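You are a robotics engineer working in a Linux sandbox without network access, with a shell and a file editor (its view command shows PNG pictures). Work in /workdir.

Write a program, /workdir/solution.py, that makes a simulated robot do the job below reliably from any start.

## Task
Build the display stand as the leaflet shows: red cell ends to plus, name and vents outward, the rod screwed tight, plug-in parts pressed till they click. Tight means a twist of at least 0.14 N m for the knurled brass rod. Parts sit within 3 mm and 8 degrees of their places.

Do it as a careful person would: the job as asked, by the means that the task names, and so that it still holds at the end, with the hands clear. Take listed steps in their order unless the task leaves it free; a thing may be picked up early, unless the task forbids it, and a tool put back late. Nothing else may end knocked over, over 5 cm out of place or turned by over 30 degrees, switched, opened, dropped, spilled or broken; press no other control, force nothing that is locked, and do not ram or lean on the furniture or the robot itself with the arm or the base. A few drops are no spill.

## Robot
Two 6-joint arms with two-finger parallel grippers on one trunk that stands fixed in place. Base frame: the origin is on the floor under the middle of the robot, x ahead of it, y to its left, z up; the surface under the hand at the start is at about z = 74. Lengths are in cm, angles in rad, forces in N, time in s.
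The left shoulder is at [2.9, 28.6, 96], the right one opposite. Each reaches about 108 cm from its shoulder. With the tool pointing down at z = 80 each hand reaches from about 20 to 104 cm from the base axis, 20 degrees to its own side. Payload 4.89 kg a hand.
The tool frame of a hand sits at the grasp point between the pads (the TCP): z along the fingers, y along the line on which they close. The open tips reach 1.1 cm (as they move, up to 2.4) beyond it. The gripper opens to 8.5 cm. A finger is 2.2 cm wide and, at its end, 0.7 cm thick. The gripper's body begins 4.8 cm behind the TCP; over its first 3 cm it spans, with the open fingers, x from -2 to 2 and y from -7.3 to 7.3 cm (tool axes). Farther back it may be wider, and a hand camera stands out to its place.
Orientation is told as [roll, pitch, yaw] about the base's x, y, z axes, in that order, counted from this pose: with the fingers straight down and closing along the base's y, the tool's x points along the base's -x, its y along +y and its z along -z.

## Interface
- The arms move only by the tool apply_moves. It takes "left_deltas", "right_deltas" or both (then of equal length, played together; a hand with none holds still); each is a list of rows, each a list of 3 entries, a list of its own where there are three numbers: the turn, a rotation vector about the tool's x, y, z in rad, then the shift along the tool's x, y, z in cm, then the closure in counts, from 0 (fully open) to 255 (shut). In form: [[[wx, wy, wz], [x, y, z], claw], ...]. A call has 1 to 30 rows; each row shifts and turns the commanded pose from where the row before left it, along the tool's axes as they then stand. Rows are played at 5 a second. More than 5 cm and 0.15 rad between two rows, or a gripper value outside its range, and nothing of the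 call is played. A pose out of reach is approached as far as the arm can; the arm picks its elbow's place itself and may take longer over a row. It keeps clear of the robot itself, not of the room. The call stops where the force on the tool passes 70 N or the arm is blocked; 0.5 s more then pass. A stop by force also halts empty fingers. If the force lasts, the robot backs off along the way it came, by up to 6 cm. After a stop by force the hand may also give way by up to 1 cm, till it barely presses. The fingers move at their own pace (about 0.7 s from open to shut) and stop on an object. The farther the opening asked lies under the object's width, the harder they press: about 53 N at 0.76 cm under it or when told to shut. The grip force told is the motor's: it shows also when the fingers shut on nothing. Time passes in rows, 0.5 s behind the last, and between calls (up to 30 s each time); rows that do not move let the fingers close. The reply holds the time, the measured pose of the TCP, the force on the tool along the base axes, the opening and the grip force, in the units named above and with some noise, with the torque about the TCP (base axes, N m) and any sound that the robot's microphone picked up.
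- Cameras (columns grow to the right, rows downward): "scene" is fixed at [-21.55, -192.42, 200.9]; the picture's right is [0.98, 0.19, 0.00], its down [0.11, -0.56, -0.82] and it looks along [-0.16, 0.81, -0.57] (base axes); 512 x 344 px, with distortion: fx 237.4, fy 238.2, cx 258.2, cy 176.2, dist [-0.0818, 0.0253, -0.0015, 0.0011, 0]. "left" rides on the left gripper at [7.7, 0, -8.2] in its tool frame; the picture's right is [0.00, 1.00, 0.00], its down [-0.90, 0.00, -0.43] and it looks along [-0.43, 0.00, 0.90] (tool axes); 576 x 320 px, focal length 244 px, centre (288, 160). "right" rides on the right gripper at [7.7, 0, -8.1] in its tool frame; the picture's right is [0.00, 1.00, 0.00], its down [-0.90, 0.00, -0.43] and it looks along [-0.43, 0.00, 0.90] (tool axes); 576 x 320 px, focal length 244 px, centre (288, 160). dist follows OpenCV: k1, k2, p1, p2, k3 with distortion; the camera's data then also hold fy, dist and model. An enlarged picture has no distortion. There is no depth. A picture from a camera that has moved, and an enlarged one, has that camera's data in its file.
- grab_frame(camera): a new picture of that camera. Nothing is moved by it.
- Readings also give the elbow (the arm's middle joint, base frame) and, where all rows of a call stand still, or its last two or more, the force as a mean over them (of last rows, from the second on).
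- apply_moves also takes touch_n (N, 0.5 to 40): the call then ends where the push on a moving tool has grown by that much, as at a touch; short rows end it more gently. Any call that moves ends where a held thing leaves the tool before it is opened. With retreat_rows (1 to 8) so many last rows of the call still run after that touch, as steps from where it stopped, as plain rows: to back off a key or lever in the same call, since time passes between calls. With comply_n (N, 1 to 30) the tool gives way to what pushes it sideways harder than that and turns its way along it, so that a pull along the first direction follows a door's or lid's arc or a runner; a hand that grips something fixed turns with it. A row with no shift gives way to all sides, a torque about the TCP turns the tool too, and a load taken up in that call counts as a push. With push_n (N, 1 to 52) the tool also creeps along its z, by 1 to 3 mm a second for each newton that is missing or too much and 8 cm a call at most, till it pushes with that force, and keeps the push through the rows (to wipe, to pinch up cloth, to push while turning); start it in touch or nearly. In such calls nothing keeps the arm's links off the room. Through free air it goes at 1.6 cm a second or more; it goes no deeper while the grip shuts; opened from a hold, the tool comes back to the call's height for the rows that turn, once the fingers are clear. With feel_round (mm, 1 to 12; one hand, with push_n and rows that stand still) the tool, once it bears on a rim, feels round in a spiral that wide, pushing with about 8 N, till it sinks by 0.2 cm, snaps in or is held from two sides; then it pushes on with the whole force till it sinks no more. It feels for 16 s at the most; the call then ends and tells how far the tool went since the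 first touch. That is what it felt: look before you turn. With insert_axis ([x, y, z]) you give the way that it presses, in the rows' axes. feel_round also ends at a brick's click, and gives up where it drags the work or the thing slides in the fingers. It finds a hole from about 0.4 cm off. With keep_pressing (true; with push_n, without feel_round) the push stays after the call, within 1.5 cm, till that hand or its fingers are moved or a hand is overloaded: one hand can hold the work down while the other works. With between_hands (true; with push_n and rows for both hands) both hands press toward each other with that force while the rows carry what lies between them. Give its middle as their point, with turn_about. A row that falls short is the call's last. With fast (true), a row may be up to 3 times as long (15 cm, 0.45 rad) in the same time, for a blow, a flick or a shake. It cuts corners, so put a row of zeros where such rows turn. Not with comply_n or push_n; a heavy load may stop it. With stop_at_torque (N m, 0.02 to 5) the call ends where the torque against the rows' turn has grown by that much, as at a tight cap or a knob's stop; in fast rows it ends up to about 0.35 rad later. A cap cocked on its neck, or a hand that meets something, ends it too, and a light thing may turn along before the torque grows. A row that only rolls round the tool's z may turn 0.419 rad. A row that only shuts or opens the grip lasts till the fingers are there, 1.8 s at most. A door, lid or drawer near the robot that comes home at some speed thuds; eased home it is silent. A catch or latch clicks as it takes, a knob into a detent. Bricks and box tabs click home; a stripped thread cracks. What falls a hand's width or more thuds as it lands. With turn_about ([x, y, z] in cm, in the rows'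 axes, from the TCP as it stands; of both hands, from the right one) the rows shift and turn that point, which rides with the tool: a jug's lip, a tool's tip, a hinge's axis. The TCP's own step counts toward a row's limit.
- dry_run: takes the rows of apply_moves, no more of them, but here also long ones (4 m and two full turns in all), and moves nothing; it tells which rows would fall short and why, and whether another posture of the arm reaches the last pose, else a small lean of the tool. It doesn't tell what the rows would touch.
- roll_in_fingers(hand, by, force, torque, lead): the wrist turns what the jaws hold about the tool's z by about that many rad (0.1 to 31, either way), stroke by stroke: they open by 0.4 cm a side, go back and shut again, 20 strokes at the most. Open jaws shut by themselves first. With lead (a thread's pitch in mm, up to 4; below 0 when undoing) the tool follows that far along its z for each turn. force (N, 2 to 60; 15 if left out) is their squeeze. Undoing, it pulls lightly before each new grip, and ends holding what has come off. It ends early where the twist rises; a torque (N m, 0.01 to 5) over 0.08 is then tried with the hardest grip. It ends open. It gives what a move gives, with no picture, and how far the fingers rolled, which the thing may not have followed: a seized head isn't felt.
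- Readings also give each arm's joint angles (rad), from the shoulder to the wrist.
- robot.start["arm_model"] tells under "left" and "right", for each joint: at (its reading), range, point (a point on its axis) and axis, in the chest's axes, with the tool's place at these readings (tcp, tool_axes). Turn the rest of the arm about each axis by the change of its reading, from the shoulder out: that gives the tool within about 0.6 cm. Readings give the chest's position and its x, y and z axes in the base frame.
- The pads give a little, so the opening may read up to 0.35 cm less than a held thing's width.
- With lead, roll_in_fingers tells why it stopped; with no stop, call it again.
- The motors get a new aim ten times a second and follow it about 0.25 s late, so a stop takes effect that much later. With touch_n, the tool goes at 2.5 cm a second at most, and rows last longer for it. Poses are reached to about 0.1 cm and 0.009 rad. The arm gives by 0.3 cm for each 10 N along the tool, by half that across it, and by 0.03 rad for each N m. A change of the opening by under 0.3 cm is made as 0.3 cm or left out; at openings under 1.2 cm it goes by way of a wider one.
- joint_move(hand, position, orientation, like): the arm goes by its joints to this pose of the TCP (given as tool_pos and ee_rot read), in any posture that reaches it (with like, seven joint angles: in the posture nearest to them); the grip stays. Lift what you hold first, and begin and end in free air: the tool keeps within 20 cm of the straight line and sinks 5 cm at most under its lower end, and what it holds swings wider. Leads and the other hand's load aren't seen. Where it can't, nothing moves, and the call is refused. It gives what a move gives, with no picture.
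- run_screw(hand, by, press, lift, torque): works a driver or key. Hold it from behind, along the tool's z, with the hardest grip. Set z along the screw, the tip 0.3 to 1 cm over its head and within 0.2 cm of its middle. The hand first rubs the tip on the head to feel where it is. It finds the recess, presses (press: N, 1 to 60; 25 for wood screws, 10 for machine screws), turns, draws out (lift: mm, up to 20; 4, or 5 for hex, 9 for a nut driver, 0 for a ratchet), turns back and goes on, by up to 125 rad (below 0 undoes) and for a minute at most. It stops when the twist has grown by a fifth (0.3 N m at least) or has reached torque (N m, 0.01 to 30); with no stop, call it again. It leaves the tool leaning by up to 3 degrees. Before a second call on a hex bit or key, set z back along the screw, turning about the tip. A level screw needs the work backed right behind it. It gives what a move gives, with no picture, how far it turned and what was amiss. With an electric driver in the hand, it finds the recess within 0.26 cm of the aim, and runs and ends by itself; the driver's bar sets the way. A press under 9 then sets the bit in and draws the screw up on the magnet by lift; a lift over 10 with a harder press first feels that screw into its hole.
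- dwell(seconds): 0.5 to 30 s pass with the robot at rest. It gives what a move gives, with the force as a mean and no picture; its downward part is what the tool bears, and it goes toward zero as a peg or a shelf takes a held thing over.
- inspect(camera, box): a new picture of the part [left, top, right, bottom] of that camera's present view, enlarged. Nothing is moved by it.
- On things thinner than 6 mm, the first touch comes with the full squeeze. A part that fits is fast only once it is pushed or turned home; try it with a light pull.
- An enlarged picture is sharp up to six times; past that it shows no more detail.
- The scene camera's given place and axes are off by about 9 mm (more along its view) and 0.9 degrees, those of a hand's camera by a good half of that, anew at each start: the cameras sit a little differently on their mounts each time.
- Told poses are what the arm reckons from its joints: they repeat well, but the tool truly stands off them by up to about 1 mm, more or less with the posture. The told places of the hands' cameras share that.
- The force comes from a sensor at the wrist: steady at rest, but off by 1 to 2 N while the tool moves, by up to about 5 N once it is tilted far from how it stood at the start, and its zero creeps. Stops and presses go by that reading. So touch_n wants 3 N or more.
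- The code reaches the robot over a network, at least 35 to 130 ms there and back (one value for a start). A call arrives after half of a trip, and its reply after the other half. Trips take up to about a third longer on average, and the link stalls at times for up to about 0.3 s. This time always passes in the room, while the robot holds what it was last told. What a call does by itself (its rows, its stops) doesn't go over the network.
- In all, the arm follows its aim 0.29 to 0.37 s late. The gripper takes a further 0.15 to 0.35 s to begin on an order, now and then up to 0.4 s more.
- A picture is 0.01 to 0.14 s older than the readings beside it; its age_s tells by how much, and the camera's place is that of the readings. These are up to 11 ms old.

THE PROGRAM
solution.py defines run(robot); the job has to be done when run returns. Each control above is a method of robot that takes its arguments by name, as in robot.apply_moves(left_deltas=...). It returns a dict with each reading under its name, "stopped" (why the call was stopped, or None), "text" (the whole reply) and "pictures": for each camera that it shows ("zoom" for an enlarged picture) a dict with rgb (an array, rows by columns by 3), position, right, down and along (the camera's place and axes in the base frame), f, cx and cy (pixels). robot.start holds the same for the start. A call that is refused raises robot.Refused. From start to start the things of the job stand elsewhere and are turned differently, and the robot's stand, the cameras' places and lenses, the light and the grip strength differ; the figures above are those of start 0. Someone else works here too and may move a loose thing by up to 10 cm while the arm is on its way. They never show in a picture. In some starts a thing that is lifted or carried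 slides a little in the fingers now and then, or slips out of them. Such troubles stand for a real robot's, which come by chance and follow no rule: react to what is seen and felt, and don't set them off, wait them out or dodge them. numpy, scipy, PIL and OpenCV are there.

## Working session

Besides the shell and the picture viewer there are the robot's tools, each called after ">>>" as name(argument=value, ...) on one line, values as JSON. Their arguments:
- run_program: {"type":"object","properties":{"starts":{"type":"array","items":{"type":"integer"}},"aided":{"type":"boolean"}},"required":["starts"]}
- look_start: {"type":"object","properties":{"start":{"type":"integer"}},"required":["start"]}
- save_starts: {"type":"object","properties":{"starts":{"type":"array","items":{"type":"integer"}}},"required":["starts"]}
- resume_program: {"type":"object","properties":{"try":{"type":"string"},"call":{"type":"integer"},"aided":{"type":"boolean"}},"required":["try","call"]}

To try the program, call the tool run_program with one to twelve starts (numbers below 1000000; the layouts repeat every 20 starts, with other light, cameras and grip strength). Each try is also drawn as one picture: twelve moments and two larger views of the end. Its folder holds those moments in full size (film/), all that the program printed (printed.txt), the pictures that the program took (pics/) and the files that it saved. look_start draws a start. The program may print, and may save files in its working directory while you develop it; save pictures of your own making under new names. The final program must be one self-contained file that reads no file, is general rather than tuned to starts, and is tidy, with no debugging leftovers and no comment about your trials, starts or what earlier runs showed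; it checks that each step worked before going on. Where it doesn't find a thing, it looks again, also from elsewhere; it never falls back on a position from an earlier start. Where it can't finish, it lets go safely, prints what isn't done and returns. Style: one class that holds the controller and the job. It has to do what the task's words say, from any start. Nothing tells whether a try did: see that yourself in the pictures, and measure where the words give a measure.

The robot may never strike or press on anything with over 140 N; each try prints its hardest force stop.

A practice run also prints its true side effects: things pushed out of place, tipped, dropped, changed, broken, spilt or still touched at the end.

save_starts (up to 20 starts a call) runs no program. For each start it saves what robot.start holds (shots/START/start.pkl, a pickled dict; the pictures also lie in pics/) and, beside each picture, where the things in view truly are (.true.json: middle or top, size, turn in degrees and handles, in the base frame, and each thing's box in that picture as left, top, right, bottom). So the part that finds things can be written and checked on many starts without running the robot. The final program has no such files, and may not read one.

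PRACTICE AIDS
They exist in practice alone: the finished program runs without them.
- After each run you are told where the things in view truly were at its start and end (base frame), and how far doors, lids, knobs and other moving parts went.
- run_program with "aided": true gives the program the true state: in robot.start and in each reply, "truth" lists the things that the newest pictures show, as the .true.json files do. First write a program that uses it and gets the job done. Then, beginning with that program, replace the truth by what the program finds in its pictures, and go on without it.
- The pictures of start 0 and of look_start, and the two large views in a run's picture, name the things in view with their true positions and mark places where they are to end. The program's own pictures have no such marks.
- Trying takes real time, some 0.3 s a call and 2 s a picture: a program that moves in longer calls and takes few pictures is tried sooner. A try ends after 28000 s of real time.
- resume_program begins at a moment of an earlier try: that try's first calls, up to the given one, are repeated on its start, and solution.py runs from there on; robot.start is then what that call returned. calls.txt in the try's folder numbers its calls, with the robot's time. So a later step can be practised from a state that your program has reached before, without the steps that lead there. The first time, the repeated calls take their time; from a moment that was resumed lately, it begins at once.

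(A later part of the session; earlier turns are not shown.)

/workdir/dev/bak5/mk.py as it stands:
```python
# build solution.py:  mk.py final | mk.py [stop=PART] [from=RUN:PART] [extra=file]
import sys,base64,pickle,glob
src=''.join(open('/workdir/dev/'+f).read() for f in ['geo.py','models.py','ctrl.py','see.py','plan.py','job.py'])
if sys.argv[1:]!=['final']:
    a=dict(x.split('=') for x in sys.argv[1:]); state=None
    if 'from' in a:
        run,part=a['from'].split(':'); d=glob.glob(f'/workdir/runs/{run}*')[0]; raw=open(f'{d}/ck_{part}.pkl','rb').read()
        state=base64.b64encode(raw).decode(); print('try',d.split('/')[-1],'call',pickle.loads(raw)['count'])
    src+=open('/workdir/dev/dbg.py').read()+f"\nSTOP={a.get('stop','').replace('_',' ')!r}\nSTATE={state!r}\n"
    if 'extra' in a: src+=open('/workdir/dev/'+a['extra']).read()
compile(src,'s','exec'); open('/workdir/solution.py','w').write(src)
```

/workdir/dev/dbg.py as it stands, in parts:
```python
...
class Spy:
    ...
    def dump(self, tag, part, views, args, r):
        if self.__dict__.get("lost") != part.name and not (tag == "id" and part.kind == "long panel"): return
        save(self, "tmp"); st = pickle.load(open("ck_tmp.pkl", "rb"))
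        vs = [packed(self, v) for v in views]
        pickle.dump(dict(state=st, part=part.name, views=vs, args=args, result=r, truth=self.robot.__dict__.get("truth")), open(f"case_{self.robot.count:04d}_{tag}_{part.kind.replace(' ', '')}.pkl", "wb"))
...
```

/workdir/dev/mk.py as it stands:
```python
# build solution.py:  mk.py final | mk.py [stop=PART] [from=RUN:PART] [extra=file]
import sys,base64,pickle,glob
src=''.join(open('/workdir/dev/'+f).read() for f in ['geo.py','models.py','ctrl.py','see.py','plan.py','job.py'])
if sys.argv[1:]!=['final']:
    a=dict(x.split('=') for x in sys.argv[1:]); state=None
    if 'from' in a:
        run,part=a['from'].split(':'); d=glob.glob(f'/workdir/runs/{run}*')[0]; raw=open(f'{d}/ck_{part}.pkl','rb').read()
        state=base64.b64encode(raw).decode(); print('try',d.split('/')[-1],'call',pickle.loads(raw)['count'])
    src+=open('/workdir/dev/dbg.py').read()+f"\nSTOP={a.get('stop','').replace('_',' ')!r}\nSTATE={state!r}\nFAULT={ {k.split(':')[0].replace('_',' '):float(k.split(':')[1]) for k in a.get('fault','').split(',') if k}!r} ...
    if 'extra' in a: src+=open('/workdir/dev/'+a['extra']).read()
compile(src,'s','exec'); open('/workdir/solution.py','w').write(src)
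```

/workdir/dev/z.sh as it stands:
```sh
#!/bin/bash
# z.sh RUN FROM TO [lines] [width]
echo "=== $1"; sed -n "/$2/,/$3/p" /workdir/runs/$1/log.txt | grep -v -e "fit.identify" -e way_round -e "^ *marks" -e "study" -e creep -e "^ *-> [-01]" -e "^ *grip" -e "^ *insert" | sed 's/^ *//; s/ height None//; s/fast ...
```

```bash
cd /workdir/dev; sed -n 301,570p job.py
```

```text
        """Close the fingers on a part as planned. True if they hold it."""
        hand, planned = self.hand, inverse(part.pose) @ step.take
        if self.close_in(part, step.take, step.width):
            off = inverse(self.tool(hand)) @ part.pose @ planned
            self.jaws(step.width - 1)
            if abs(self.width(hand) - step.width + 0.1) < 0.4:
                grip = frame(off[:3, 3] * [1, 0, 1], rotvec(off) * Y) @ inverse(planned)
                self.loads[hand] = Record(part=part, grip=grip, width=step.width, taken=step.take)
                return True
            self.withdraw(max(step.width, self.width(hand)) + 0.8)
        part.misses.append(step.take)
        return False

    def lift(self, part):
        """Raise the held part clear of whatever it stands in or on."""
        self.map_heights(part)
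        points = carry(part.pose, part.body.cloud)
        depth = max((self.support(points + 0.4 * way) - points[:, 2]).max() for way in (X, -X, Y, -Y))
        part.fast, part.presses = False, 0
        self.move(self.hand, raised(self.aim[self.hand], max(LIFT, depth + 1.5)), 1.2)
        self.weigh_up()

    def release(self):
        held, self.loads[self.hand] = self.held, None
        held.part.pose = self.tool(self.hand) @ held.grip
        self.withdraw(held.width + 0.8)

    def hand_over(self, part, offer):
        """Hold the part out and take it with the other hand. Gives that hand's step, or None."""
        step = None
        if self.go(offer.give):
            self.weigh_up()
            self.switch()
            step = self.plan(part, [self.hand], 2)
            if step and self.grip(part, step):
                self.switch()
                self.release()
            else:
                step = None
            self.use(OTHER[self.hand])
        if step is None:
            part.misses.append(offer.give)
        return step

    def set_down(self, goal):
        """Put the held part on the ground at a pose, if there is a way there."""
        if self.go(raised(goal @ inverse(self.held.grip), LIFT)):
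            self.weigh_up()
            tool = goal @ inverse(self.held.grip)
            if self.creep(raised(tool, 0.5), 0.45, 6) < 0.3:
                self.creep(raised(tool, -0.3), 0.08, 3)
            self.release()

    def let_go(self):
        """Put the held part down in a free place, or else lower it onto whatever is under it."""
        held = self.held
        steepest = min(self.tool(self.hand), held.taken, key=lambda tool: tool[2, 2])
        for goal in self.free_poses(held.part, (steepest @ held.grip)[:3, :3]):
            if self.held and self.room(goal @ inverse(held.grip), held.width + 0.8, self.obstacles()) > 0:
                self.set_down(goal)
        if self.held:
            lowest = carry(self.tool(self.hand) @ held.grip, held.part.body.corners)[:, 2].min()
            self.creep(raised(self.aim[self.hand], TABLE - lowest), 0.3, 4)
            self.release()

    def settle(self, tool):
        """Come down to a pose, if need be several times, till the held part stands truly over its place. False at a touch."""
        corners = carry(self.held.grip, self.held.part.body.corners)
        if not self.move(self.hand, tool, 0.6, touch_n=12):
            return False
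        for _ in range(4):
            if np.abs(carry(self.tool(self.hand), corners) - carry(tool, corners))[:, :2].max() > 0.045:
                self.play(self.hand, [raised(tool, 0.4), raised(tool, 0.2), tool, tool])
        return True

    def push(self, force, rows=8, **options):
        """Push straight down with a force. True once something has clicked."""
        hand = self.hand
        self.play(hand, [self.aim[hand]] * rows, push_n=force, insert_axis=(-Z @ self.aim[hand][:3, :3]).tolist(), **options)
        self.aim[hand] = raised(self.tool(hand), -GIVE * max(0, self.reply[hand + "_force"][2]))
        return self.clicked

    def ease(self):
        self.move(self.hand, self.tool(self.hand))

    def height_over(self, tool):
        return (self.tool(self.hand) - tool)[2, 3]

    def slide_home(self, tool):
        """Lower the held part along its guides, giving way to them. Where it catches on the stud, feel round for the way on."""
        stalls = 0
        while self.height_over(tool) > 0.25 and stalls < 3:
            before = self.height_over(tool)
            self.push(6 + stalls, int(min(30, 8 + 7 * before)), comply_n=1)
            if before - self.height_over(tool) < 0.1:
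                stalls += 1
                if before > 1 and self.held.part.kind not in PANELS:
                    self.push(9, feel_round=1 + stalls / 2)
        self.ease()

    def plug_in(self, tool, entry):
        """Press the held part down, harder and harder, till it clicks. If it bears on a rim, feel round for the socket first."""
        self.clicked = False
        self.push(4, 12, comply_n=1)
        touched = self.height_over(tool)
        if not self.clicked and not self.push(20) and self.height_over(tool) > max(touched - 0.08, entry - 0.3):
            self.ease()
            self.push(20, feel_round=2.5)
        for force in (35, 50):
            if not self.clicked and self.height_over(tool) > -0.3:
                self.push(force)
        self.ease()
        return self.clicked

    def screw(self):
        """Turn the rod between the fingers till it is tight. True if it is."""
        for _ in range(4):
            self.reply = self.robot.roll_in_fingers(hand=self.hand, by=20, force=30, torque=TWIST, lead=1.25)
            self.aim[self.hand] = self.tool(self.hand)
            if self.reply["stopped"]:
                break
        return "torque asked" in str(self.reply["stopped"])

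    def enter(self, part, tool):
        """Lower the held part into its seat, where the tool will have the given pose. True if it went at least part way in."""
        entry = SEATS[part.name][2]
        if self.settle(raised(tool, entry + 0.6)):
            if part.kind == "rod":
                self.push(4, 15, comply_n=1)
                self.ease()
                part.fast = self.screw()
                return True
            if part.kind in PLUG_INS:
                part.fast = self.plug_in(tool, entry)
            else:
                self.slide_home(tool)
            if part.fast or -0.4 < self.height_over(tool) < max(entry - 1.2, entry / 2):
                return True
        self.move(self.hand, raised(self.aim[self.hand], max(2, entry + HOVER - self.height_over(tool))), 1.0)
        return False

    def insert(self, part, goal):
        """Bring the held part over its seat, put it in and check it. If it does not enter, it stays in the hand."""
        variant, host = inverse(self.seat(part)) @ goal, self.parts.get(SEATS[part.name][0])
        for again in (False, True):
            if not self.go(raised(self.seat(part) @ variant @ inverse(self.held.grip), SEATS[part.name][2] + HOVER)):
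                return
            self.weigh_up()
            if part.kind != "lid" and not self.refit(self.parts["lid"] if self.parts["rod"].seated else None) and not again:
                self.find_stand()
                continue
            if host:
                self.refit(host)
            tool = self.seat(part) @ variant @ inverse(self.held.grip)
            if self.enter(part, tool):
                felt_home = part.fast or self.height_over(tool) < 0.25
                self.release()
                doubtful, part.pose = raised(part.pose, 0.3), self.seat(part) @ variant
                if not felt_home or not self.glance(part, (0.02, 0.02, 0.001, 0.001, 0.001, 0.02)):
                    part.pose = doubtful
                return

    def fasten(self, part):
        """Go back to a part that stands in its seat, and screw it tight or press it home with the finger tips."""
        top = part.body.corners[part.body.corners[:, 2] > part.body.corners[:, 2].max() - 0.02].mean(0)
        tips = Record(pose=frame(top + (finger_reach(0) + 0.3) * Z, DOWN), width=0)
        grasp = grasps("rod")[0] if part.kind == "rod" else tips
        part.presses += 1
        part.pose = raised(self.seat(part), self.height_in_seat(part))
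        way = self.access(self.hand, part, part.pose, grasp, self.obstacles(part), 1.5)
        if way and self.close_in(part, way.tool, grasp.width):
            if part.kind == "rod":
                part.fast = self.screw()
            else:
                self.clicked = False
                part.fast = self.push(5) or any(self.push(force) for force in (25, 40, 52)) or self.reply[self.hand + "_force"][2] > 45
                self.ease()
            self.withdraw(grasp.width and grasp.width + 0.8)

    def drag(self, part):
        """Slide a part that no grip suits towards open ground with the shut fingers."""
        for hand in (self.hand, OTHER[self.hand]):
            stroke = self.stroke(hand, part)
            if stroke:
                self.use(hand)
                part.misses.append(stroke.tool)
                if self.close_in(part, stroke.tool, 0):
                    if stroke.on_top:
                        self.push(7)
                    moved = np.linalg.norm(stroke.shift) - self.creep(frame(stroke.shift) @ self.aim[hand], 0.3, 4 + 8 * stroke.on_top)
                    part.pose = frame(moved * unit(stroke.shift)) @ part.pose
                    self.withdraw(0)
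                return
        raise RuntimeError(f"the fingers do not get at the {part.name} as it lies")

    # ---- The job

    def advance(self, part):
        """Look where a part is, and take the next step with it."""
        self.use(self.hand if part.pose is None else self.nearer_hand(part.pose[:3, 3]))
        self.find(part)
        if self.is_home(part):
            return
        if self.height_in_seat(part) is not None and part.kind in (*PLUG_INS, "rod") and part.presses < 2:
            return self.fasten(part)
        step = self.plan(part)
        if step and step.hand != self.hand:
            self.use(step.hand)
            self.find(part)
            step = self.plan(part)
        if not step:
            return self.drag(part)
        self.use(step.hand)
        if step.purpose == "seat" and part.kind == "lid":
            # Once in the hand, the lid hides the stand from the camera.
            if self.go(raised(step.give, SEATS["lid"][2] + HOVER + 3)) and not self.refit():
                return self.find_stand()
            step = self.plan(part, [self.hand]) or step
        if self.grip(part, step):
            self.lift(part)
            step = self.hand_over(part, step) if step.purpose == "offer" else step
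            if step and step.purpose == "seat":
                self.insert(part, step.goal)
            elif step:
                self.set_down(step.goal)
        if self.held:
            self.let_go()

    def install(self, part):
        for _ in range(14):
            try:
                self.advance(part)
            except InterruptedError as slip:
                print(f"Trouble: {slip}.")
                self.move(self.hand, raised(self.aim[self.hand], 5), 1.2)
                continue
            if self.is_home(part):
                part.seated = True
                return
        raise RuntimeError(f"the {part.name} does not go in")

    def leave(self):
        """Put down whatever a hand still holds, and take both hands out of the way."""
        for _ in HANDS:
            try:
                if self.held:
                    self.let_go()
                self.park()
            except (RuntimeError, InterruptedError, self.robot.Refused) as trouble:
                print(f"Trouble: {trouble}.")
            self.switch()

    def work(self):
        try:
            self.survey()
            for part in self.parts.values():
                self.install(part)
        except (RuntimeError, self.robot.Refused) as trouble:
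            print(f"Stopped: {trouble}.")
        self.leave()
        missing = [part.name for part in self.parts.values() if not part.seated]
        print("Not fitted: " + ", ".join(missing) + "." if missing else "The stand is built.")


def run(robot):
    StandBuilder(robot).work()
```

```bash
cd /workdir/dev; ls /workdir/runs/022_start107 | head -20; tail -25 /workdir/runs/022_start107/log.txt | cut -c1-170; grep -a -h "side" /workdir/runs/022_start10[67]/log.txt | cut -c1-120 | head -30
```

```text
calls.txt
case_0152_id_dimmer.pkl
case_0157_spot_dimmer.pkl
case_0163_id_dimmer.pkl
case_0171_id_dimmer.pkl
case_0194_id_dimmer.pkl
case_0203_id_dimmer.pkl
case_0208_spot_dimmer.pkl
case_0214_id_dimmer.pkl
case_0311_id_longpanel.pkl
case_0341_id_longpanel.pkl
case_0389_id_endpanel.pkl
case_0404_id_endpanel.pkl
case_0412_id_endpanel.pkl
case_0417_spot_endpanel.pkl
case_0424_id_endpanel.pkl
case_0430_id_endpanel.pkl
case_0436_id_endpanel.pkl
case_0444_id_endpanel.pkl
case_0450_spot_endpanel.pkl
    settle x2 off [-.01 .03 -.01] rot [-.004 -.003 .004] p[57.04 2.22 85.42]
    #731 t1578 apply r n12 push4 comp1 p[57.01 2.26 84.15] f[1.8, 0.2, 4.9] w2.4 
    #732 t1581 apply r n8 push20 p[57.06 2.24 84.07] f[-3.4, -2.8, 20.3] w2.4 heard: snap
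    fit[glance] knob #736 share 0.51 match 0.53 moved [.008 -.013 .] [. . -.001]
  after knob height 0.000 fast True true[-.03 .05 .13] tilt0
install head @736
  study head @736
    fit[identify] head #742 share 0.72 match 0.83 moved [. -.005 -.001] [-. -. -.005]
    -> 1.14 <[55.6 -27.34 74.82] 0> 12s
  found head <[55.6 -27.34 74.82] 0> height None true[. .04 .08] tilt0
  plan head -> step right seat w2.4 take<[55.6 -27.34 77.54] 180> give<[57.11 7. 94.89] 180> 
  grip head @742
    fit[glance] head #745 share 0.73 match 0.72 moved [-.025 .01 -.] [. -. .001]
    fit[glance] head #748 share 0.70 match 0.77 moved [-.019 .023 -.] [. . -.]
  weigh head #751 0.58 0.70 moved [.05 .02 -.06] [-. -. .] true[.03 -.01 .06] tilt0
  insert head @751
    weigh head #753 0.57 0.53 moved [.01 -. .] [-. -. .] true[.03 -.01 .06] tilt0
    fit[refit] lid #754 share 0.96 match 0.59 moved [-.031 -.064 -.002] [-. . -.001]
    fit[refit] rod #755 share 0.70 match 0.92 moved [-.082 -.003 .] [. -. .]
    settle x1 off [-.01 .01 -.01] rot [-.001 . .003] p[56.91 6.93 96.25]
    #757 t1617 apply r n12 push4 comp1 p[56.98 6.95 95.49] f[1.3, -0.3, 2.8] w2.35 
    #758 t1619 apply r n8 push20 p[56.98 6.95 94.9] f[-1.6, -1.6, 14.7] w2.35 heard: snap
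    fit[glance] head #762 share 0.80 match 0.50 moved [.025 .023 .] [-. . -.001]
  after head height 0.000 fast True true[-.02 .04 .13] tilt0
END
  side dimmer #143 0.99 -0.000 raw -0.004 off [-.12 -.11 -.06] true[.09 .2 .02] tilt108
    side dimmer #146 0.74 -0.000 raw -0.008 off [-.09 -.01 .04] true[. .08 .02] tilt0
  side dimmer #166 0.72 0.000 raw 0.010 off [-.04 -.16 .04] true[.03 .16 -.02] tilt0
    side dimmer #170 0.73 0.000 raw 0.008 off [.01 .12 -.1] true[-.02 -.11 .09] tilt1
  side long panel #240 0.88 -0.000 raw -0.000 off [.05 .14 .09] true[-.05 -.08 .04] tilt0
    side long panel #243 0.81 -0.000 raw -0.001 off [.04 .14 .02] true[-.06 -.19 .11] tilt0
  side long panel #271 0.88 0.000 raw 0.007 off [.08 .15 -.03] true[-.04 -.16 .08] tilt0
    side long panel #274 0.73 0.000 raw 0.000 off [.05 -.13 -.01] true[.05 .09 .02] tilt0
  side end panel #302 0.83 -0.020 raw -0.020 off [.07 .2 -.01] true[-.07 -.14 .04] tilt0
    side end panel #305 0.79 0.023 raw 0.023 off [-.07 -.07 .12] true[.05 .17 -.14] tilt1
  side end panel #329 0.75 0.037 raw 0.037 off [.08 .11 .12] true[.01 -.11 -.07] tilt0
    side end panel #332 0.74 -0.000 raw -0.004 off [.03 .01 .39] true[.01 .06 -.1] tilt2
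  side lid #363 0.92 0.000 raw 0.001 off [.09 -.04 .14] true[-.08 .03 -.08] tilt0
    side lid #366 0.75 0.000 raw 0.002 off [-.02 .03 .16] true[.04 -.04 -.13] tilt0
  side rod #419 0.95 0.000 raw 0.008 off [.2 -.01 .06] true[-.16 -.04 -.09] tilt96
    side rod #422 0.86 0.000 raw 0.009 off [.06 .11 -.06] true[-.11 -.05 -.02] tilt1
  side rod #442 1.00 0.000 raw 0.000 off [.11 -.08 .04] true[-.11 .07 -.] tilt0
    side rod #445 0.97 -0.000 raw -0.006 off [.12 -.09 .1] true[-.08 .05 -.01] tilt0
    #518 t1048 apply r n8 push20 feel2.5 p[72.09 1.99 94.89] f[0.0, 1.0, 3.0] w2.4 went: [-0.19, 0.02, -0.81] | heard: s
  side dimmer #143 0.57 0.000 raw 0.008 off [.05 -.04 .12] true[-.03 .02 -.14] tilt112
  side dimmer #180 0.00 None raw -0.000 off [.09 -.03 .01] true[.01 .02 -.85] tilt106
    side dimmer #183 0.69 -0.040 raw -0.040 off [.01 .13 .09] true[.05 .05 .02] tilt3
  side dimmer #223 0.75 0.000 raw 0.004 off [-.04 -.01 .1] true[.04 .02 .04] tilt0
    side dimmer #226 0.61 0.000 raw 0.005 off [-.1 -.09 .08] true[.09 .01 .06] tilt0
  side long panel #320 0.89 -0.021 raw -0.021 off [.06 .08 .27] true[-.03 -.05 -.14] tilt0
    side long panel #323 0.97 0.000 raw 0.002 off [-.01 .07 .15] true[.06 -.11 -.09] tilt1
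  side long panel #350 0.86 0.000 raw 0.004 off [.03 -.05 .17] true[.03 .04 -.09] tilt0
    side long panel #353 0.89 0.000 raw 0.007 off [.13 .08 .08] true[-.06 -.14 .01] tilt0
  side end panel #380 0.88 0.019 raw 0.019 off [.04 .07 .21] true[.04 -.04 -.1] tilt0
  side end panel #530 0.86 0.000 raw 0.002 off [-.03 -.18 .31] true[.12 .14 -.28] tilt0
```

```bash
cd /workdir/dev; ./z.sh 022_start105 "after flange" "SLIP knob" 60 170; cat dbg.py | head -120
```

```text
=== 022_start105
after flange height -0.000  true[.03 -. -.04] tilt0
install rod @435
found rod <[61.46 -37.78 76.39] 96> true[-.11 . -.08] tilt96
plan right rest w1.02 take<[56.98 -35.92 77.61] 139> give<[46.45 -1.68 78.7] 125> 3s
gl rod #444 0.82 0.80 [-.021 .034 -.001]
gl rod #447 0.73 0.55 [-.064 .011 -.001]
side rod #450 0.91 0.000 raw 0.003 off [-.01 -.09 .08] true[.05 .01 -.15] tilt96
weigh rod #451 0.71 0.51 [. .01 .] [-. -. -.] true[.05 -.06 -.07] tilt96
set_down <[46. -.02 73.99] 0> @451
side rod #453 0.92 0.000 raw 0.010 off [-.06 -.1 -.11] true[.06 .09 .08] tilt0
weigh rod #454 0.79 0.49 [-. .04 .] [.01 . -.] true[.02 . -.02] tilt0
#456 t826 r n11 touc3 p[46.46 -1.73 78.67] f[-0.1, 1.7, 0.8] w1.04 stopped in row 6: TOUCH
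after rod  true[-.04 .06 3.73] tilt0
found rod <[45.99 . 73.95] 0> true[.01 -. .09] tilt0
plan right seat w1.02 take<[45.99 . 81.8] 180> give<[62.08 1.95 91.03] 180> 
gl rod #467 0.86 0.94 [-.002 -.023 -.]
gl rod #470 0.89 0.91 [.014 .031 .001]
side rod #473 0.99 -0.000 raw -0.000 off [-.04 -.03 .05] true[.08 .04 .04] tilt0
weigh rod #474 0.92 0.87 [. .01 -.01] [-. -. .] true[.04 .03 .09] tilt0
side rod #476 0.87 -0.000 raw -0.004 off [.06 -.17 .05] true[. .17 .02] tilt0
weigh rod #477 0.87 0.91 [-.02 . -.02] [. -. .] true[.06 .02 .06] tilt0
rf stand #478 0.73 -0.76 [-.003 -.027 .006]
settle x1 p[62.1 1.91 92.4]
#480 t861 r n15 push4 comp1 p[62.04 1.93 91.64] f[-1.8, 1.4, 2.9] w1.04 
screw @481
{'stopped': None, 'time': 928.1, 'right_tool_pos': [62.03, 1.94, 91.22], 'right_ee_rot': [-0.001, 0.002, -2.091], 'right_force': [-1.7, 2.2, 0.8], 'right_mean force': [-1
#482 t928 roll_ r n0 by20 forc30 torq0.22 lead1.25 p[62.03 1.94 91.22] f[-1.7, 2.2, 0.8] w1.59 fingers rolled: 17.802 | strokes: 7
{'stopped': None, 'time': 993.4, 'right_tool_pos': [62.04, 1.93, 90.94], 'right_ee_rot': [0.0, 0.012, -2.087], 'right_force': [-1.3, 2.0, 0.3], 'right_mean force': [-1.09
#483 t993 roll_ r n0 by20 forc30 torq0.22 lead1.25 p[62.04 1.93 90.94] f[-1.3, 2.0, 0.3] w1.59 fingers rolled: 15.708 | strokes: 6
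{'stopped': None, 'time': 1064.3, 'right_tool_pos': [62.02, 2.02, 90.95], 'right_ee_rot': [-0.005, 0.014, -2.587], 'right_force': [-1.3, 2.1, 0.2], 'right_mean force': [-
#484 t1064 roll_ r n0 by20 forc30 torq0.22 lead1.25 p[62.02 2.02 90.95] f[-1.3, 2.1, 0.2] w1.59 fingers rolled: 12.584 | strokes: 7
{'stopped': None, 'time': 1135.9, 'right_tool_pos': [61.98, 2.02, 90.83], 'right_ee_rot': [-0.011, 0.005, -2.224], 'right_force': [-1.0, 1.6, -0.2], 'right_mean force': [
#485 t1136 roll_ r n0 by20 forc30 torq0.22 lead1.25 p[61.98 2.02 90.83] f[-1.0, 1.6, -0.2] w1.59 fingers rolled: 15.359 | strokes: 6
-> False 870s
gl rod #488 0.84 0.81 [-.038 -.003 .]
after rod height 0.000  true[-.03 -.02 .05] tilt0
found rod <[62.03 1.93 83.14] 0> height -0.046 true[-.03 -.03 .09] tilt0
fasten rod @494
gl rod #497 0.81 0.92 [-.035 -.001 .]
gl rod #500 0.82 0.88 [-.01 -.001 .001]
screw @500
{'stopped': 'it turns too hard, or the strokes slip, at about 0.20 N m', 'time': 1191.5, 'right_tool_pos': [62.01, 1.95, 91.02], 'right_ee_rot': [0.0, 0.005, 0.831], 'rig
#501 t1192 roll_ r n0 by20 forc30 torq0.22 lead1.25 p[62.01 1.95 91.02] f[-1.6, 3.2, -0.4] w1.59 fingers rolled: 2.112 | strokes: 4 | stopped: it turns too hard, or the s
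-> False 100s
after rod height -0.045  true[-.03 -.02 .09] tilt0
found rod <[62.03 1.92 83.17] 0> height -0.021 true[-.03 -.02 .07] tilt0
fasten rod @509
gl rod #512 0.78 0.91 [-.056 .012 -.]
gl rod #515 0.85 0.89 [-.022 -.017 -.]
screw @515
{'stopped': 'the twist at the wrist rose to the torque asked for', 'time': 1229.9, 'right_tool_pos': [62.03, 1.96, 91.0], 'right_ee_rot': [0.0, -0.002, -1.096], 'right_fo
#516 t1230 roll_ r n0 by20 forc30 torq0.22 lead1.25 p[62.03 1.96 91.] f[-1.9, 2.1, -0.2] w1.72 fingers rolled: 0.977 | strokes: 2 | stopped: the twist at the wrist rose t
after rod height -0.021 fast True true[.01 -.02 .07] tilt0
install knob @518
found knob <[51.6 -27.91 74.89] 0> true[. .01 .01] tilt0
plan right seat w2.34 take<[51.6 -27.91 78.01] 180> give<[62.07 -2.78 84.01] 180> 4s
gl knob #527 0.48 0.85 [.011 -.013 .]
gl knob #530 0.45 0.79 [-.028 .022 .]
weigh knob #533 0.46 -0.29 [.02 .01 -.01] [-. -. .] true[.01 -.01 -.04] tilt0
#534 t1262 r n15  p[54.34 -21.46 83.67] f[-1.1, 2.1, -0.1] w1.32 stopped in row 5: the held thing left the tool


# ================= development hooks =================
import pickle, time, base64, traceback, functools
np.set_printoptions(precision=3, suppress=True, linewidth=200, formatter={"float": lambda v: f"{v:.3f}".rstrip("0").replace("0.", ".", int(abs(v) < 1))})
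LOG = open("log.txt", "w", buffering=1)
DEPTH = [0]
def log(*a): LOG.write("  " * DEPTH[0] + " ".join(str(x) for x in a) + "\n")
def brief(x):
    if isinstance(x, np.ndarray) and x.shape == (4, 4): return f"<{x[:3, 3].round(2)} {np.degrees(np.arccos(np.clip(x[2, 2], -1, 1))):.0f}>"
    if isinstance(x, Record):
        if hasattr(x, "name"): return x.name
        if hasattr(x, "rating"): return f"{x.rating:.2f} {brief(getattr(x, 'pose', None))}"
        if hasattr(x, "take"): return f"step {x.hand} {x.purpose} w{x.width} take{brief(x.take)} give{brief(x.give)}"
        return "R"
    if isinstance(x, np.ndarray): return str(x) if x.size < 8 else "A"
    if isinstance(x, (list, tuple)): return "(" + ",".join(brief(y) for y in x[:3]) + ")"
    if isinstance(x, float): return f"{x:.3f}"
    return str(x)
class Spy:
    def __init__(self, robot, count): self.r, self.count, self.start, self.Refused = robot, count, robot.start, robot.Refused
    def __getattr__(self, name):
        def call(**k):
            r = getattr(self.r, name)(**k); self.count += 1
            self.truth = r.get("truth") or None if name == "inspect" else self.__dict__.get("truth")
            if name in ("inspect", "grab_frame"): return r
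            h = k.get("hand") or ("left" if "left_deltas" in k else "right")
            opts = {a: (brief(np.array(v)) if isinstance(v, list) else v) for a, v in k.items() if "deltas" not in a and a != "hand"}
            extra = [l for l in r["text"].split("\n") if l and not l.startswith(("left_", "right_", "chest", "time", "truth", "head pan")) and "joints allow" not in l]
            extra = [l.split("; the commanded")[0].replace("the force on the tool changed by as much as was asked", "TOUCH").replace(f" ({h} hand)", "").replace(f"the {h} tool went since the first touch", "went") for l in extra]
            opts.pop("insert_axis", 0)
            if name == "roll_in_fingers": log({a: v for a, v in r.items() if not a.startswith(("left", "chest", "text", "pictures")) and "joint" not in a})
            if (opts and list(opts) != ["touch_n"]) or extra or VERBOSE:
                log(f"#{self.count} t{r['time']:.0f} {name[:5]} {h[0]} n{len(k.get(h + '_deltas', []))} {" ".join(a[:4] + str(v) for a, v in opts.items())} p{np.array(r[h + '_tool_pos'])} f{r[h + '_force']} w{r[h + '_width']}", " | ".join(extra)[:400])
            return r
        return call
VERBOSE = False
def hook(name, quiet=False):
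    f = getattr(StandBuilder, name)
    @functools.wraps(f)
    def g(self, *a, **k):
        if not quiet: log(name, *[brief(x) for x in a[:1]], f"@{self.robot.count}")
        DEPTH[0] += not quiet; t = time.time()
        try: r = f(self, *a, **k)
        finally: DEPTH[0] -= not quiet
        if (r is not None and r is not True) or quiet: log(" " if not quiet else name, *([brief(x) for x in a] if quiet else []), "->", brief(r), f"{time.time() - t:.0f}s" if time.time() - t > 3 else "")
        return r
    setattr(StandBuilder, name, g)
FITS = []
def crop(view, body, pose, size=240):
    p = project(view, carry(pose, body.corners)); p = np.clip(p, 0, view.rgb.shape[1::-1]); m = (p.min(0) + p.max(0)) / 2; h = max(np.ptp(p, axis=0).max() * .6, 10); sc = size / 2 / h
    M = np.float32([[sc, 0, size / 2 - m[0] * sc + .5 * sc - .5], [0, sc, size / 2 - m[1] * sc + .5 * sc - .5]])
    im = cv2.warpAffine(view.rgb, M, (size, size), flags=cv2.INTER_CUBIC)
    idx = outline(body, pose, view, [(gripper(round(view.width, 1))[:6], view.tool)])
    if len(idx):
        for u, v in (project(view, carry(pose, body.points[idx])) - m) * sc + size / 2 - .5: cv2.circle(im, (int(u * 16), int(v * 16)), 8, (0, 255, 255), -1, cv2.LINE_AA, 4)
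    return np.ascontiguousarray(im[::-1, ::-1])
def packed(self, v):
    return dict(hand=v.hand, told=v.told, told_focal=v.told_focal, width=v.width, centre=v.centre, tool=v.tool, pose=v.pose, focal=v.focal, grain=v.grain, level=v.level,
                png=cv2.imencode(".png", np.uint8(np.clip(v.image + .5, 0, 255)))[1], tones=cv2.imencode(".png", (v.tones + 1).astype("<i4").view(np.uint8).reshape(*v.tones.shape, 4))[1])
def install_hooks():
    S = StandBuilder
    ov, of, oi = S.view, S.fit, S.install
    def view(self, hand, shot):
        v = ov(self, hand, shot); v.rgb = shot["rgb"]; v.call = self.robot.count; return v
    def fit(self, body, pose, views, *a, **k):
        r = of(self, body, pose, views, *a, **k)
        import sys
        who = sys._getframe(1).f_code.co_name
        if who not in ("rated", "calibrate", "<genexpr>", "weigh_up", "way_round", "turn_seen"):
            kind = [n for n, b in self.shapes.items() if b is body][0]
            v = views[-1]
            log(f"fit[{who}] {kind} #{v.call} share {r[1]:.2f} match {self.match(body, r[0], views):.2f} moved {carry(r[0], body.middle) - carry(pose, body.middle)} {rotvec(r[0] @ inverse(pose))}")
            if len(views) == 1 and v.rgb.shape == v.image.shape: cv2.imwrite(f"fit_{v.call:04d}_{kind.replace(' ', '')}_{who.strip('<>')}.jpg", crop(v, body, r[0], 320)[..., ::-1])
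        return r
    def save(self, tag):
        state = {k: v for k, v in self.__dict__.items() if k not in ("robot", "shapes", "parts", "shots", "reply", "heights", "loads")}
        state["parts"] = {n: {k: v for k, v in p.__dict__.items() if k != "body"} for n, p in self.parts.items()}
        state["shots"] = {h: {**{k: self.shots[h][k] for k in ("f", "cx", "cy")}, "shape": self.shots[h]["rgb"].shape} for h in HANDS}
        state["reply"] = {k: v for k, v in self.reply.items() if k not in ("pictures", "truth", "arm_model")}
        state["count"] = self.robot.count
        pickle.dump(state, open(f"ck_{tag.replace(' ', '_')}.pkl", "wb"))
    def install(self, part):
        if part.seated or part.name in self.__dict__.setdefault("skipped", []): return
        if part.name == STOP: raise RuntimeError("stop asked")
        if not FAULT: return oi(self, part)
        try: oi(self, part)
        except RuntimeError as e:
            log("FAILED", part.name, e); print("FAILED", part.name, e); self.skipped.append(part.name)
            if part.name in ("dimmer", "lid", "rod", "flange"): raise
            if self.held: self.let_go()
    S.view, S.fit, S.install = view, fit, install
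    osv = S.survey
    S.survey = lambda self: None if self.boards else osv(self)
    op, ol = S.play, S.lift
    def lift(self, part):
        rng = self.__dict__.setdefault("dice", np.random.default_rng(int(1000 * self.arms["left"].tool[:3, 3].sum()) + SEED))
        done = self.__dict__.setdefault("dropped", [])
        odds = FAULT.get(part.kind, FAULT.get("all", 0)) * (part.name not in done)
        self.fuse = int(rng.integers(3, 34)) if rng.random() < odds else None
        ol(self, part)
    def play(self, hand, poses, **o):
        fuse = self.__dict__.get("fuse")
        if fuse is None or not self.held or o: return op(self, hand, poses, **o)
        if fuse >= len(poses):
            self.fuse -= len(poses); return op(self, hand, poses, **o)
        self.fuse = None; held = self.held; self.dropped.append(held.part.name)
        path = [self.aim[hand]] + poses[max(0, fuse - 24) * 0:fuse + 3]
        if len(path) > 28: op(self, hand, path[1:-25]); path = [self.aim[hand]] + path[-25:]
        steps = [inverse(a) @ b for a, b in zip(path, path[1:])]
        wide = int(max(0, 255 * (1 - (held.width + 0.7) / OPEN)))
        rows = [[rotvec(s).tolist(), s[:3, 3].tolist(), wide if i >= len(steps) - 3 else self.claw[hand]] for i, s in enumerate(steps)]
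        self.reply = self.robot.apply_moves(**{hand + "_deltas": rows + [[[0, 0, 0], [0, 0, 0], wide]] * 2}); self.aim[hand] = path[-1]
        log("INJECTED", held.part.name, "at", carry(inverse(self.stand) @ self.aim[hand] @ held.grip, held.part.body.middle).round(1))
        return op(self, hand, [self.aim[hand]])
    S.play, S.lift = play, lift
    oid, osp = S.identify, S.spot
    def dump(self, tag, part, views, args, r):
        if self.__dict__.get("lost") != part.name and not (tag == "id" and part.kind == "long panel"): return
        save(self, "tmp"); st = pickle.load(open("ck_tmp.pkl", "rb"))
```

```bash
cd /workdir/dev; python3 mk.py final; python3 - <<'E'
import ast,re,collections
s=open('/workdir/solution.py').read(); t=ast.parse(s)
names=[]
for n in t.body:
    if isinstance(n,ast.Assign):
        for x in ast.walk(n.targets[0]):
            if isinstance(x,ast.Name): names.append(x.id)
    elif isinstance(n,(ast.FunctionDef,)): names.append(n.name)
    elif isinstance(n,ast.ClassDef): names+= [m.name for m in n.body if isinstance(m,ast.FunctionDef)]
    elif isinstance(n,(ast.Import,ast.ImportFrom)): names+=[a.asname or a.name for a in n.names]
for n in names:
    if len(re.findall(r'\b'+n+r'\b',s))<2: print('unused',n)
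L=[len(l) for l in s.split('\n')]
print(len(L),max(L),sum(l>120 for l in L),sum(l>130 for l in L),sum(l>140 for l in L))
# unused locals
for f in ast.walk(t):
    if isinstance(f,ast.FunctionDef):
        st={x.id for x in ast.walk(f) if isinstance(x,ast.Name) and isinstance(x.ctx,ast.Store)}|{a.arg for a in f.args.args}
        ld={x.id for x in ast.walk(f) if isinstance(x,ast.Name) and isinstance(x.ctx,ast.Load)}
        if st-ld-{'_'}: print(f.name,st-ld-{'_'})
E
python3 -m pyflakes /workdir/solution.py; python3 -m black --version
```

```text
unused __init__
unused run
1790 153 81 27 8
colour_odds {'name'}
screens {'self'}
patches {'count'}
match {'self'}
python3.13: No module named pyflakes
python3.13: No module named black
```

```bash
cd /workdir/dev; for f in geo models ctrl see plan job; do awk -v f=$f 'length>124 {print f":"NR": "$0}' $f.py; done | sed 's/:  */: /2' | cut -c1-175
```

```text
geo:141:         rows.append(np.c_[points, np.tile(np.r_[unit(b - a), one, other, solid.flat or one @ other < 0.9], (len(points), 1))])
models:22: ATTITUDES = sorted(product((0, -0.8, 0.8, -1.6, 1.6, -2.4, 2.4), (0, -0.3, 0.35, -0.6, 0.7)), key=lambda pair: abs(pair[0]) + abs(pair[1]))
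models:27: SIDES = [(np.pi - 1.1, 0.45), (np.pi, 0.8), (np.pi + 1.1, 0.45), (np.pi + 2.2, 0.6), (np.pi - 2.2, 0.6), (np.pi, 0.1), (0, 0.4)]
models:31: PARKED = {hand: frame((45, 48 * side, 108), turned(Z, -0.95 * side) @ turned(Y, -0.8) @ DOWN) for hand, side in SIDE.items()}
models:48: RESTS = {"lid": [Z], "relay": [Z, X, Y], "cell": [Z], "head": [Z, X, -Z], "flange": [Z, X], "rod": [Z, (1, 0, -0.1)], "weight": [Z, X],
models:55:               "cell": [frame(turn=step * np.pi / 24 * Y) for step in range(48)], "relay": SPINS[::12], "long panel": SPINS[:1],
models:64:                *[(turned(Z, by) @ Y, 0.88, (0, 1.3, z), (0.33,), -1) for by in (0, -0.28, 0.28, np.pi / 2) for z in (3.7, 4.0, 4.25)]],
models:95: LOOKALIKES = {"relay": Rotation.create_group("O").as_matrix(), "lid": [np.pi * Z], "knob": [np.pi * X], "flange": [np.pi * X]}
models:112:             solids += [box((0.78 * clip, 1.05 * clip), (1.6 * end, 2.2 * end), (1.4, 2.15), "black", holder) for clip in (-1, 1)]
models:119:     pegs = [box((x - 0.3, x + 0.3), (y - 0.3, y + 0.3), (0, 0.6), "wood") for x in (-3.95, -6.05, -8.45, -10.55) for y in (22.1, 25.9)]
models:146:         "weight": shape([drum(1.99, 0, 1.5, "grey"), drum(1.99, 1.5, 1.61, "grey", taper=0.955), hole(0.45, 1.61), bore(0.45)], 0.15),
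models:148:         "dimmer": shape([box((-1.98, 1.98), (-2.8, 2.8), (0, 0.165), "green"), box((-0.96, 0.96), (0.41, 2.19), (0.165, 2.05), "steel"),
models:160:         "rod": shape([drum(1.28, 0, 1.55, "brass"), drum(0.51, 1.55, 9.0, "brass"), drum(0.29, 9.0, 9.73, "brass"), bore(0.42)], 0.15),
models:186:                      box((-5.9, -3), (-2, 2), (-12.6, -8.1), "black"), box((6.4, 10.3), (-2.2, 2.2), (-12.2, -8.1), "black"),
models:192:     return thinned(np.concatenate([rows[:, :3] for solid in gripper(width) for rows in (rims(solid, 0.4), skin(solid, 0.7))]), 0.4)
ctrl:158:         fingers = cv2.dilate(silhouette(view, self.screens(view)[0][0], view.tool), np.ones((round(view.focal / 25) | 1,) * 2))
see:15:             cv2.fillConvexPoly(self.heights, cv2.convexHull(np.int32(10 * corners[:, 1::-1] + [900, 0])), corners[:, 2].max())
see:94:                 slopes.append(np.c_[push, np.cross(points - middle - change[:3], push), -pull, -np.cross(local, pull), offsets * view.focal])
see:105:                 step = -np.linalg.solve(slopes.T @ (slopes * trust[:, None]) + stiffness, slopes.T @ (trust * misses) + stiffness @ change)
see:168:                 inside, around = [brightness(view, carry(pose, middle + size * (hole.corners - middle))) for size in (0.5, 1.5)]
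see:179:             depths = [-gap(solid, carry(inverse(place) @ pose, body.cloud)).min() for solids, place in around for solid in solids]
see:185:         return Record(pose=pose, rating=share * min(1, shown / 0.22) + 0.4 * self.match(body, pose, views) + plain - amiss - mistaken)
see:199:             better = max((self.rated(part, best.pose @ nudge, views) for nudge in nudges(part.kind)), key=lambda found: found.rating)
see:205:                    key=lambda found: found.rating + self.holes_seen(body, found.pose, views) + 0.08 * found.pose[2, 2] * (part.kind in ROUND))
see:211:             best.pose = self.fit(body, level, views, [0.1, 0.1, 0.05, 1e-4, 1e-4, 0.05], (0.08, 0.05, 0.04), self.around(part, level))[0]
see:221:         return 3 * part.body.radius * edges + marks + 0.3 * pose[2, 2] + (0.15 + 0.3 * unmoved) * pose[:3, 1] @ part.pose[:3, 1]
see:258:             seeds = np.array([frame(spot + [x, y, -1], heading * Z) for x in (-3, 0, 3) for y in (-6, -3, 0, 3, 6) for heading in (-0.5, 0, 0.5)])
see:282:                     found[-1].rating *= max(np.mean(self.cells_at(view, carry(pose, body.skin)) >= 0) for view in near) ** 0.5
plan:28:             least = min(least, (corners[:, 2] - self.ground(corners)).min(), *[gap(solid, near).min(initial=9) for solid in load.part.body.solids])
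plan:54:             legs = [self.line(hand, a, b, 2.5 if self.held else 4.0) for a, b in zip(stops, stops[1:]) if not np.allclose(a, b)]
plan:56:             if all(self.reaches(hand, pose, cloud) and self.room(pose, width, cloud, self.held) > need for pose in poses[:-1]):
plan:92:             if cost < enough and all(self.reaches(hand, each, cloud) for each in (tool, backed(tool, APPROACH), raised(tool, rise))):
plan:125:         cost = 0.08 * np.linalg.norm(grid - carry(self.stand, -12 * X), axis=1) + 0.05 * np.linalg.norm(grid - part.pose[:3, 3], axis=1)
plan:162:                 if depth == 3 or any(self.next_step(each, part, step.goal, depth - 1, seats) for each in (hand, OTHER[hand])):
plan:169:         if not any(seats[hand](number) for number, grasp in enumerate(grasps(part.kind)) if grasp.suits["seat"] for hand in HANDS):
plan:176:         """A pose for the shut fingers behind a part or on top of it, and a shift that slides it towards more room; or None."""
plan:192:         for length, (way, spot, back), turn in product((7, 3), drags + shoves if len(part.misses) % 3 == 2 else shoves + drags, SPINS[6::6] + SPINS[:1]):
plan:197:             if tool is not inside and all(self.room(each, 0, cloud) > 0 and self.reaches(hand, each, cloud) for each in path):
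job:31:         """Go on with the other hand. Each arm reckons places a little differently, so all poses go over to its reckoning."""
job:59:         poses = [frame(start[:3, 3] + share * shift, start[:3, :3] @ turned(turn, share)) for share in np.arange(1, count + 1) / count]
job:78:         return next(([self.panorama(self.hand)] for eye in eyes if self.look_from(eye + 30 * ahead[None], [eye], attitudes)), [])
job:137:         """Take all that is known out of the views. A part that is lost may lie on the other things, so only their colours go."""
job:150:             eyes = [middle + (24 + radius / 2) * bearing(np.pi + (azimuth - np.pi) * (1 - less), slant + less / 2) for less in (0, 0.2, 0.4)]
job:193:                 if best.rating <= 0.65 and guess.rating > 0.3 and len(places) < most and all(np.linalg.norm(middle - other) > 2 for other in places):
job:236:             seeds = [last @ frame((x, y, 0), heading * Z) for x, y in product(range(-12, 13, 3), repeat=2) for heading in (-0.5, 0, 0.5)]
job:265:         fits = [self.fit(body, raised(tool @ swivel(turn) @ held.grip, -slide), [view], play, reaches, screens, axes=tool[:3, :3])
job:284:             fits.append((share + 0.3 * self.match(body, found, [view]) - 0.04 * (slide > 0) - 0.2 * (turn != 0) - risen, found))
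job:288:         """Bring the open fingers to a pose at a part, checking on the way that it is still there. True if they got there."""
job:290:         spare = next((spare for spare in (2.0, 1.4) if min(self.room(backed(tool, by), width + spare, cloud) for by in (0, 2, APPROACH)) > 0), 0.8)
job:295:         if self.creep(backed(tool, 0.8), 0.45, 8) < 0.3 and self.creep(tool, 0.15, 5) < 0.2 and (not width or self.glance(part)):
job:367:         """Come down to a pose, if need be several times, till the held part stands truly over its place. False at a touch."""
job:379:         self.play(hand, [self.aim[hand]] * rows, push_n=force, insert_axis=(-Z @ self.aim[hand][:3, :3]).tolist(), **options)
job:390:         """Lower the held part along its guides, giving way to them. Where it catches on the stud, feel round for the way on."""
job:402:         """Press the held part down, harder and harder, till it clicks. If it bears on a rim, feel round for the socket first."""
job:425:         """Lower the held part into its seat, where the tool will have the given pose. True if it went at least part way in."""
job:476:                 part.fast = self.push(5) or any(self.push(force) for force in (25, 40, 52)) or self.reply[self.hand + "_force"][2] > 45
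job:490:                     moved = np.linalg.norm(stroke.shift) - self.creep(frame(stroke.shift) @ self.aim[hand], 0.3, 4 + 8 * stroke.on_top)
```

```bash
cd /workdir/dev; mkdir -p bak8; cp geo.py models.py ctrl.py see.py plan.py job.py bak8/; cat ed.py; cat > wrap.py <<'E'
# wrap code lines over LIMIT inside brackets, aligned with the opening bracket; the AST stays the same
import tokenize,io,ast,sys
LIMIT=120
def once(src,skip):
    lines=src.split('\n'); toks=list(tokenize.generate_tokens(io.StringIO(src).readline))
    stack=[]; cand={}
    for i,t in enumerate(toks):
        r,c=t.start
        if len(lines[r-1] if r<=len(lines) else '')>LIMIT and stack and toks[i-1].end[0]==r and t.type not in (tokenize.NL,tokenize.NEWLINE) and toks[i-1].type!=tokenize.NL:
            kind=None
            if t.string=='for': kind=0
            elif toks[i-1].string==',' and not stack[-1][1]: kind=0.3 
            elif t.string in('if','and','or'): kind=0.2
            if kind is not None: cand.setdefault(r,[]).append((len(stack)+kind,c,stack[-1][0]))
        if t.type==tokenize.OP and t.string in '([{': stack.append([c+1,False])
        elif t.type==tokenize.OP and t.string in ')]}': stack.pop()
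        elif stack and t.string in('for','lambda'): stack[-1][1]=True
        elif stack and t.string in('in',':'): stack[-1][1]=False
    for r,l in enumerate(lines,1):
        if len(l)>LIMIT and l not in skip:
            ok=[(d,-c,c,ind) for d,c,ind in cand.get(r,[]) if c<=LIMIT+1 and ind+len(l)-c<=LIMIT and d<2.5 and len(l)-c>12]
            if not ok: skip.add(l); continue
            _,_,c,ind=min(ok)
            lines[r-1:r]=[l[:c].rstrip(),' '*ind+l[c:]]
            return '\n'.join(lines),True
    return src,False
for f in ['geo','models','ctrl','see','plan','job']:
    pre='' if f in('geo','models','ctrl') else 'class A:\n'
    src=old=pre+open(f+'.py').read(); skip=set(); more=True
    while more: src,more=once(src,skip)
    assert ast.dump(ast.parse(src))==ast.dump(ast.parse(old))
    if 'w' in sys.argv: open(f+'.py','w').write(src[len(pre):])
    for l in src.split('\n'):
        if l in skip: print(f,len(l),l.strip())
E
python3 wrap.py
```

```text
def sub(f,a,b):
    s=open(f).read(); assert s.count(a)==1,(f,s.count(a),a); open(f,'w').write(s.replace(a,b))
def between(f,a,b,new):
    s=open(f).read(); i=s.index(a); j=s.index(b,i); open(f,'w').write(s[:i]+new+s[j:])
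models 135 *[(turned(Z, by) @ Y, 0.88, (0, 1.3, z), (0.33,), -1) for by in (0, -0.28, 0.28, np.pi / 2) for z in (3.7, 4.0, 4.25)]],
models 134 "weight": shape([drum(1.99, 0, 1.5, "grey"), drum(1.99, 1.5, 1.61, "grey", taper=0.955), hole(0.45, 1.61), bore(0.45)], 0.15),
models 136 "dimmer": shape([box((-1.98, 1.98), (-2.8, 2.8), (0, 0.165), "green"), box((-0.96, 0.96), (0.41, 2.19), (0.165, 2.05), "steel"),
models 121 drum(0.29, 4.58, 5.37, "steel", shaft), box((-0.76, 0.76), (-2.5, -0.5), (0.165, 0.4), "black"),
models 135 "rod": shape([drum(1.28, 0, 1.55, "brass"), drum(0.51, 1.55, 9.0, "brass"), drum(0.29, 9.0, 9.73, "brass"), bore(0.42)], 0.15),
models 131 return thinned(np.concatenate([rows[:, :3] for solid in gripper(width) for rows in (rims(solid, 0.4), skin(solid, 0.7))]), 0.4)
models 123 found.append(Record(pose=frame(point + (bite - finger_reach(width)) * along, np.c_[ahead, side * axis, along]),
see 122 """Climb from the best seeds to the poses whose colours fit the views best. Gives poses and merits, best first."""
see 134 return Record(pose=pose, rating=share * min(1, shown / 0.22) + 0.4 * self.match(body, pose, views) + plain - amiss - mistaken)
see 142 key=lambda found: found.rating + self.holes_seen(body, found.pose, views) + 0.08 * found.pose[2, 2] * (part.kind in ROUND))
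see 121 """How likely a panel is to lie this way round: by its cut lower corners, its marks and how it was last known."""
see 128 return 3 * part.body.radius * edges + marks + 0.3 * pose[2, 2] + (0.15 + 0.3 * unmoved) * pose[:3, 1] @ part.pose[:3, 1]
see 123 cloth = np.uint8((odds > 0) & np.isfinite(odds) & (self.ground(points) < self.board[2, 3])).reshape(grid.shape[:2])
plan 122 """Whether an arm can take a pose with its forearm and wrist well clear of everything, the parked arm included."""
plan 127 """A pose for the shut fingers behind a part or on top of it, and a shift that slides it towards more room; or None."""
plan 153 for length, (way, spot, back), turn in product((7, 3), drags + shoves if len(part.misses) % 3 == 2 else shoves + drags, SPINS[6::6] + SPINS[:1]):
job 125 """Go on with the other hand. Each arm reckons places a little differently, so all poses go over to its reckoning."""
job 129 """Take all that is known out of the views. A part that is lost may lie on the other things, so only their colours go."""
job 149 if best.rating <= 0.65 and guess.rating > 0.3 and len(places) < most and all(np.linalg.norm(middle - other) > 2 for other in places):
job 122 """How far a large held part has turned between the fingers, as the parked hand sees it from the side; or None."""
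job 128 fits.append((share + 0.3 * self.match(body, found, [view]) - 0.04 * (slide > 0) - 0.2 * (turn != 0) - risen, found))
job 125 """Bring the open fingers to a pose at a part, checking on the way that it is still there. True if they got there."""
job 126 """Come down to a pose, if need be several times, till the held part stands truly over its place. False at a touch."""
job 128 """Lower the held part along its guides, giving way to them. Where it catches on the stud, feel round for the way on."""
job 129 """Press the held part down, harder and harder, till it clicks. If it bears on a rim, feel round for the socket first."""
job 127 """Lower the held part into its seat, where the tool will have the given pose. True if it went at least part way in."""
```

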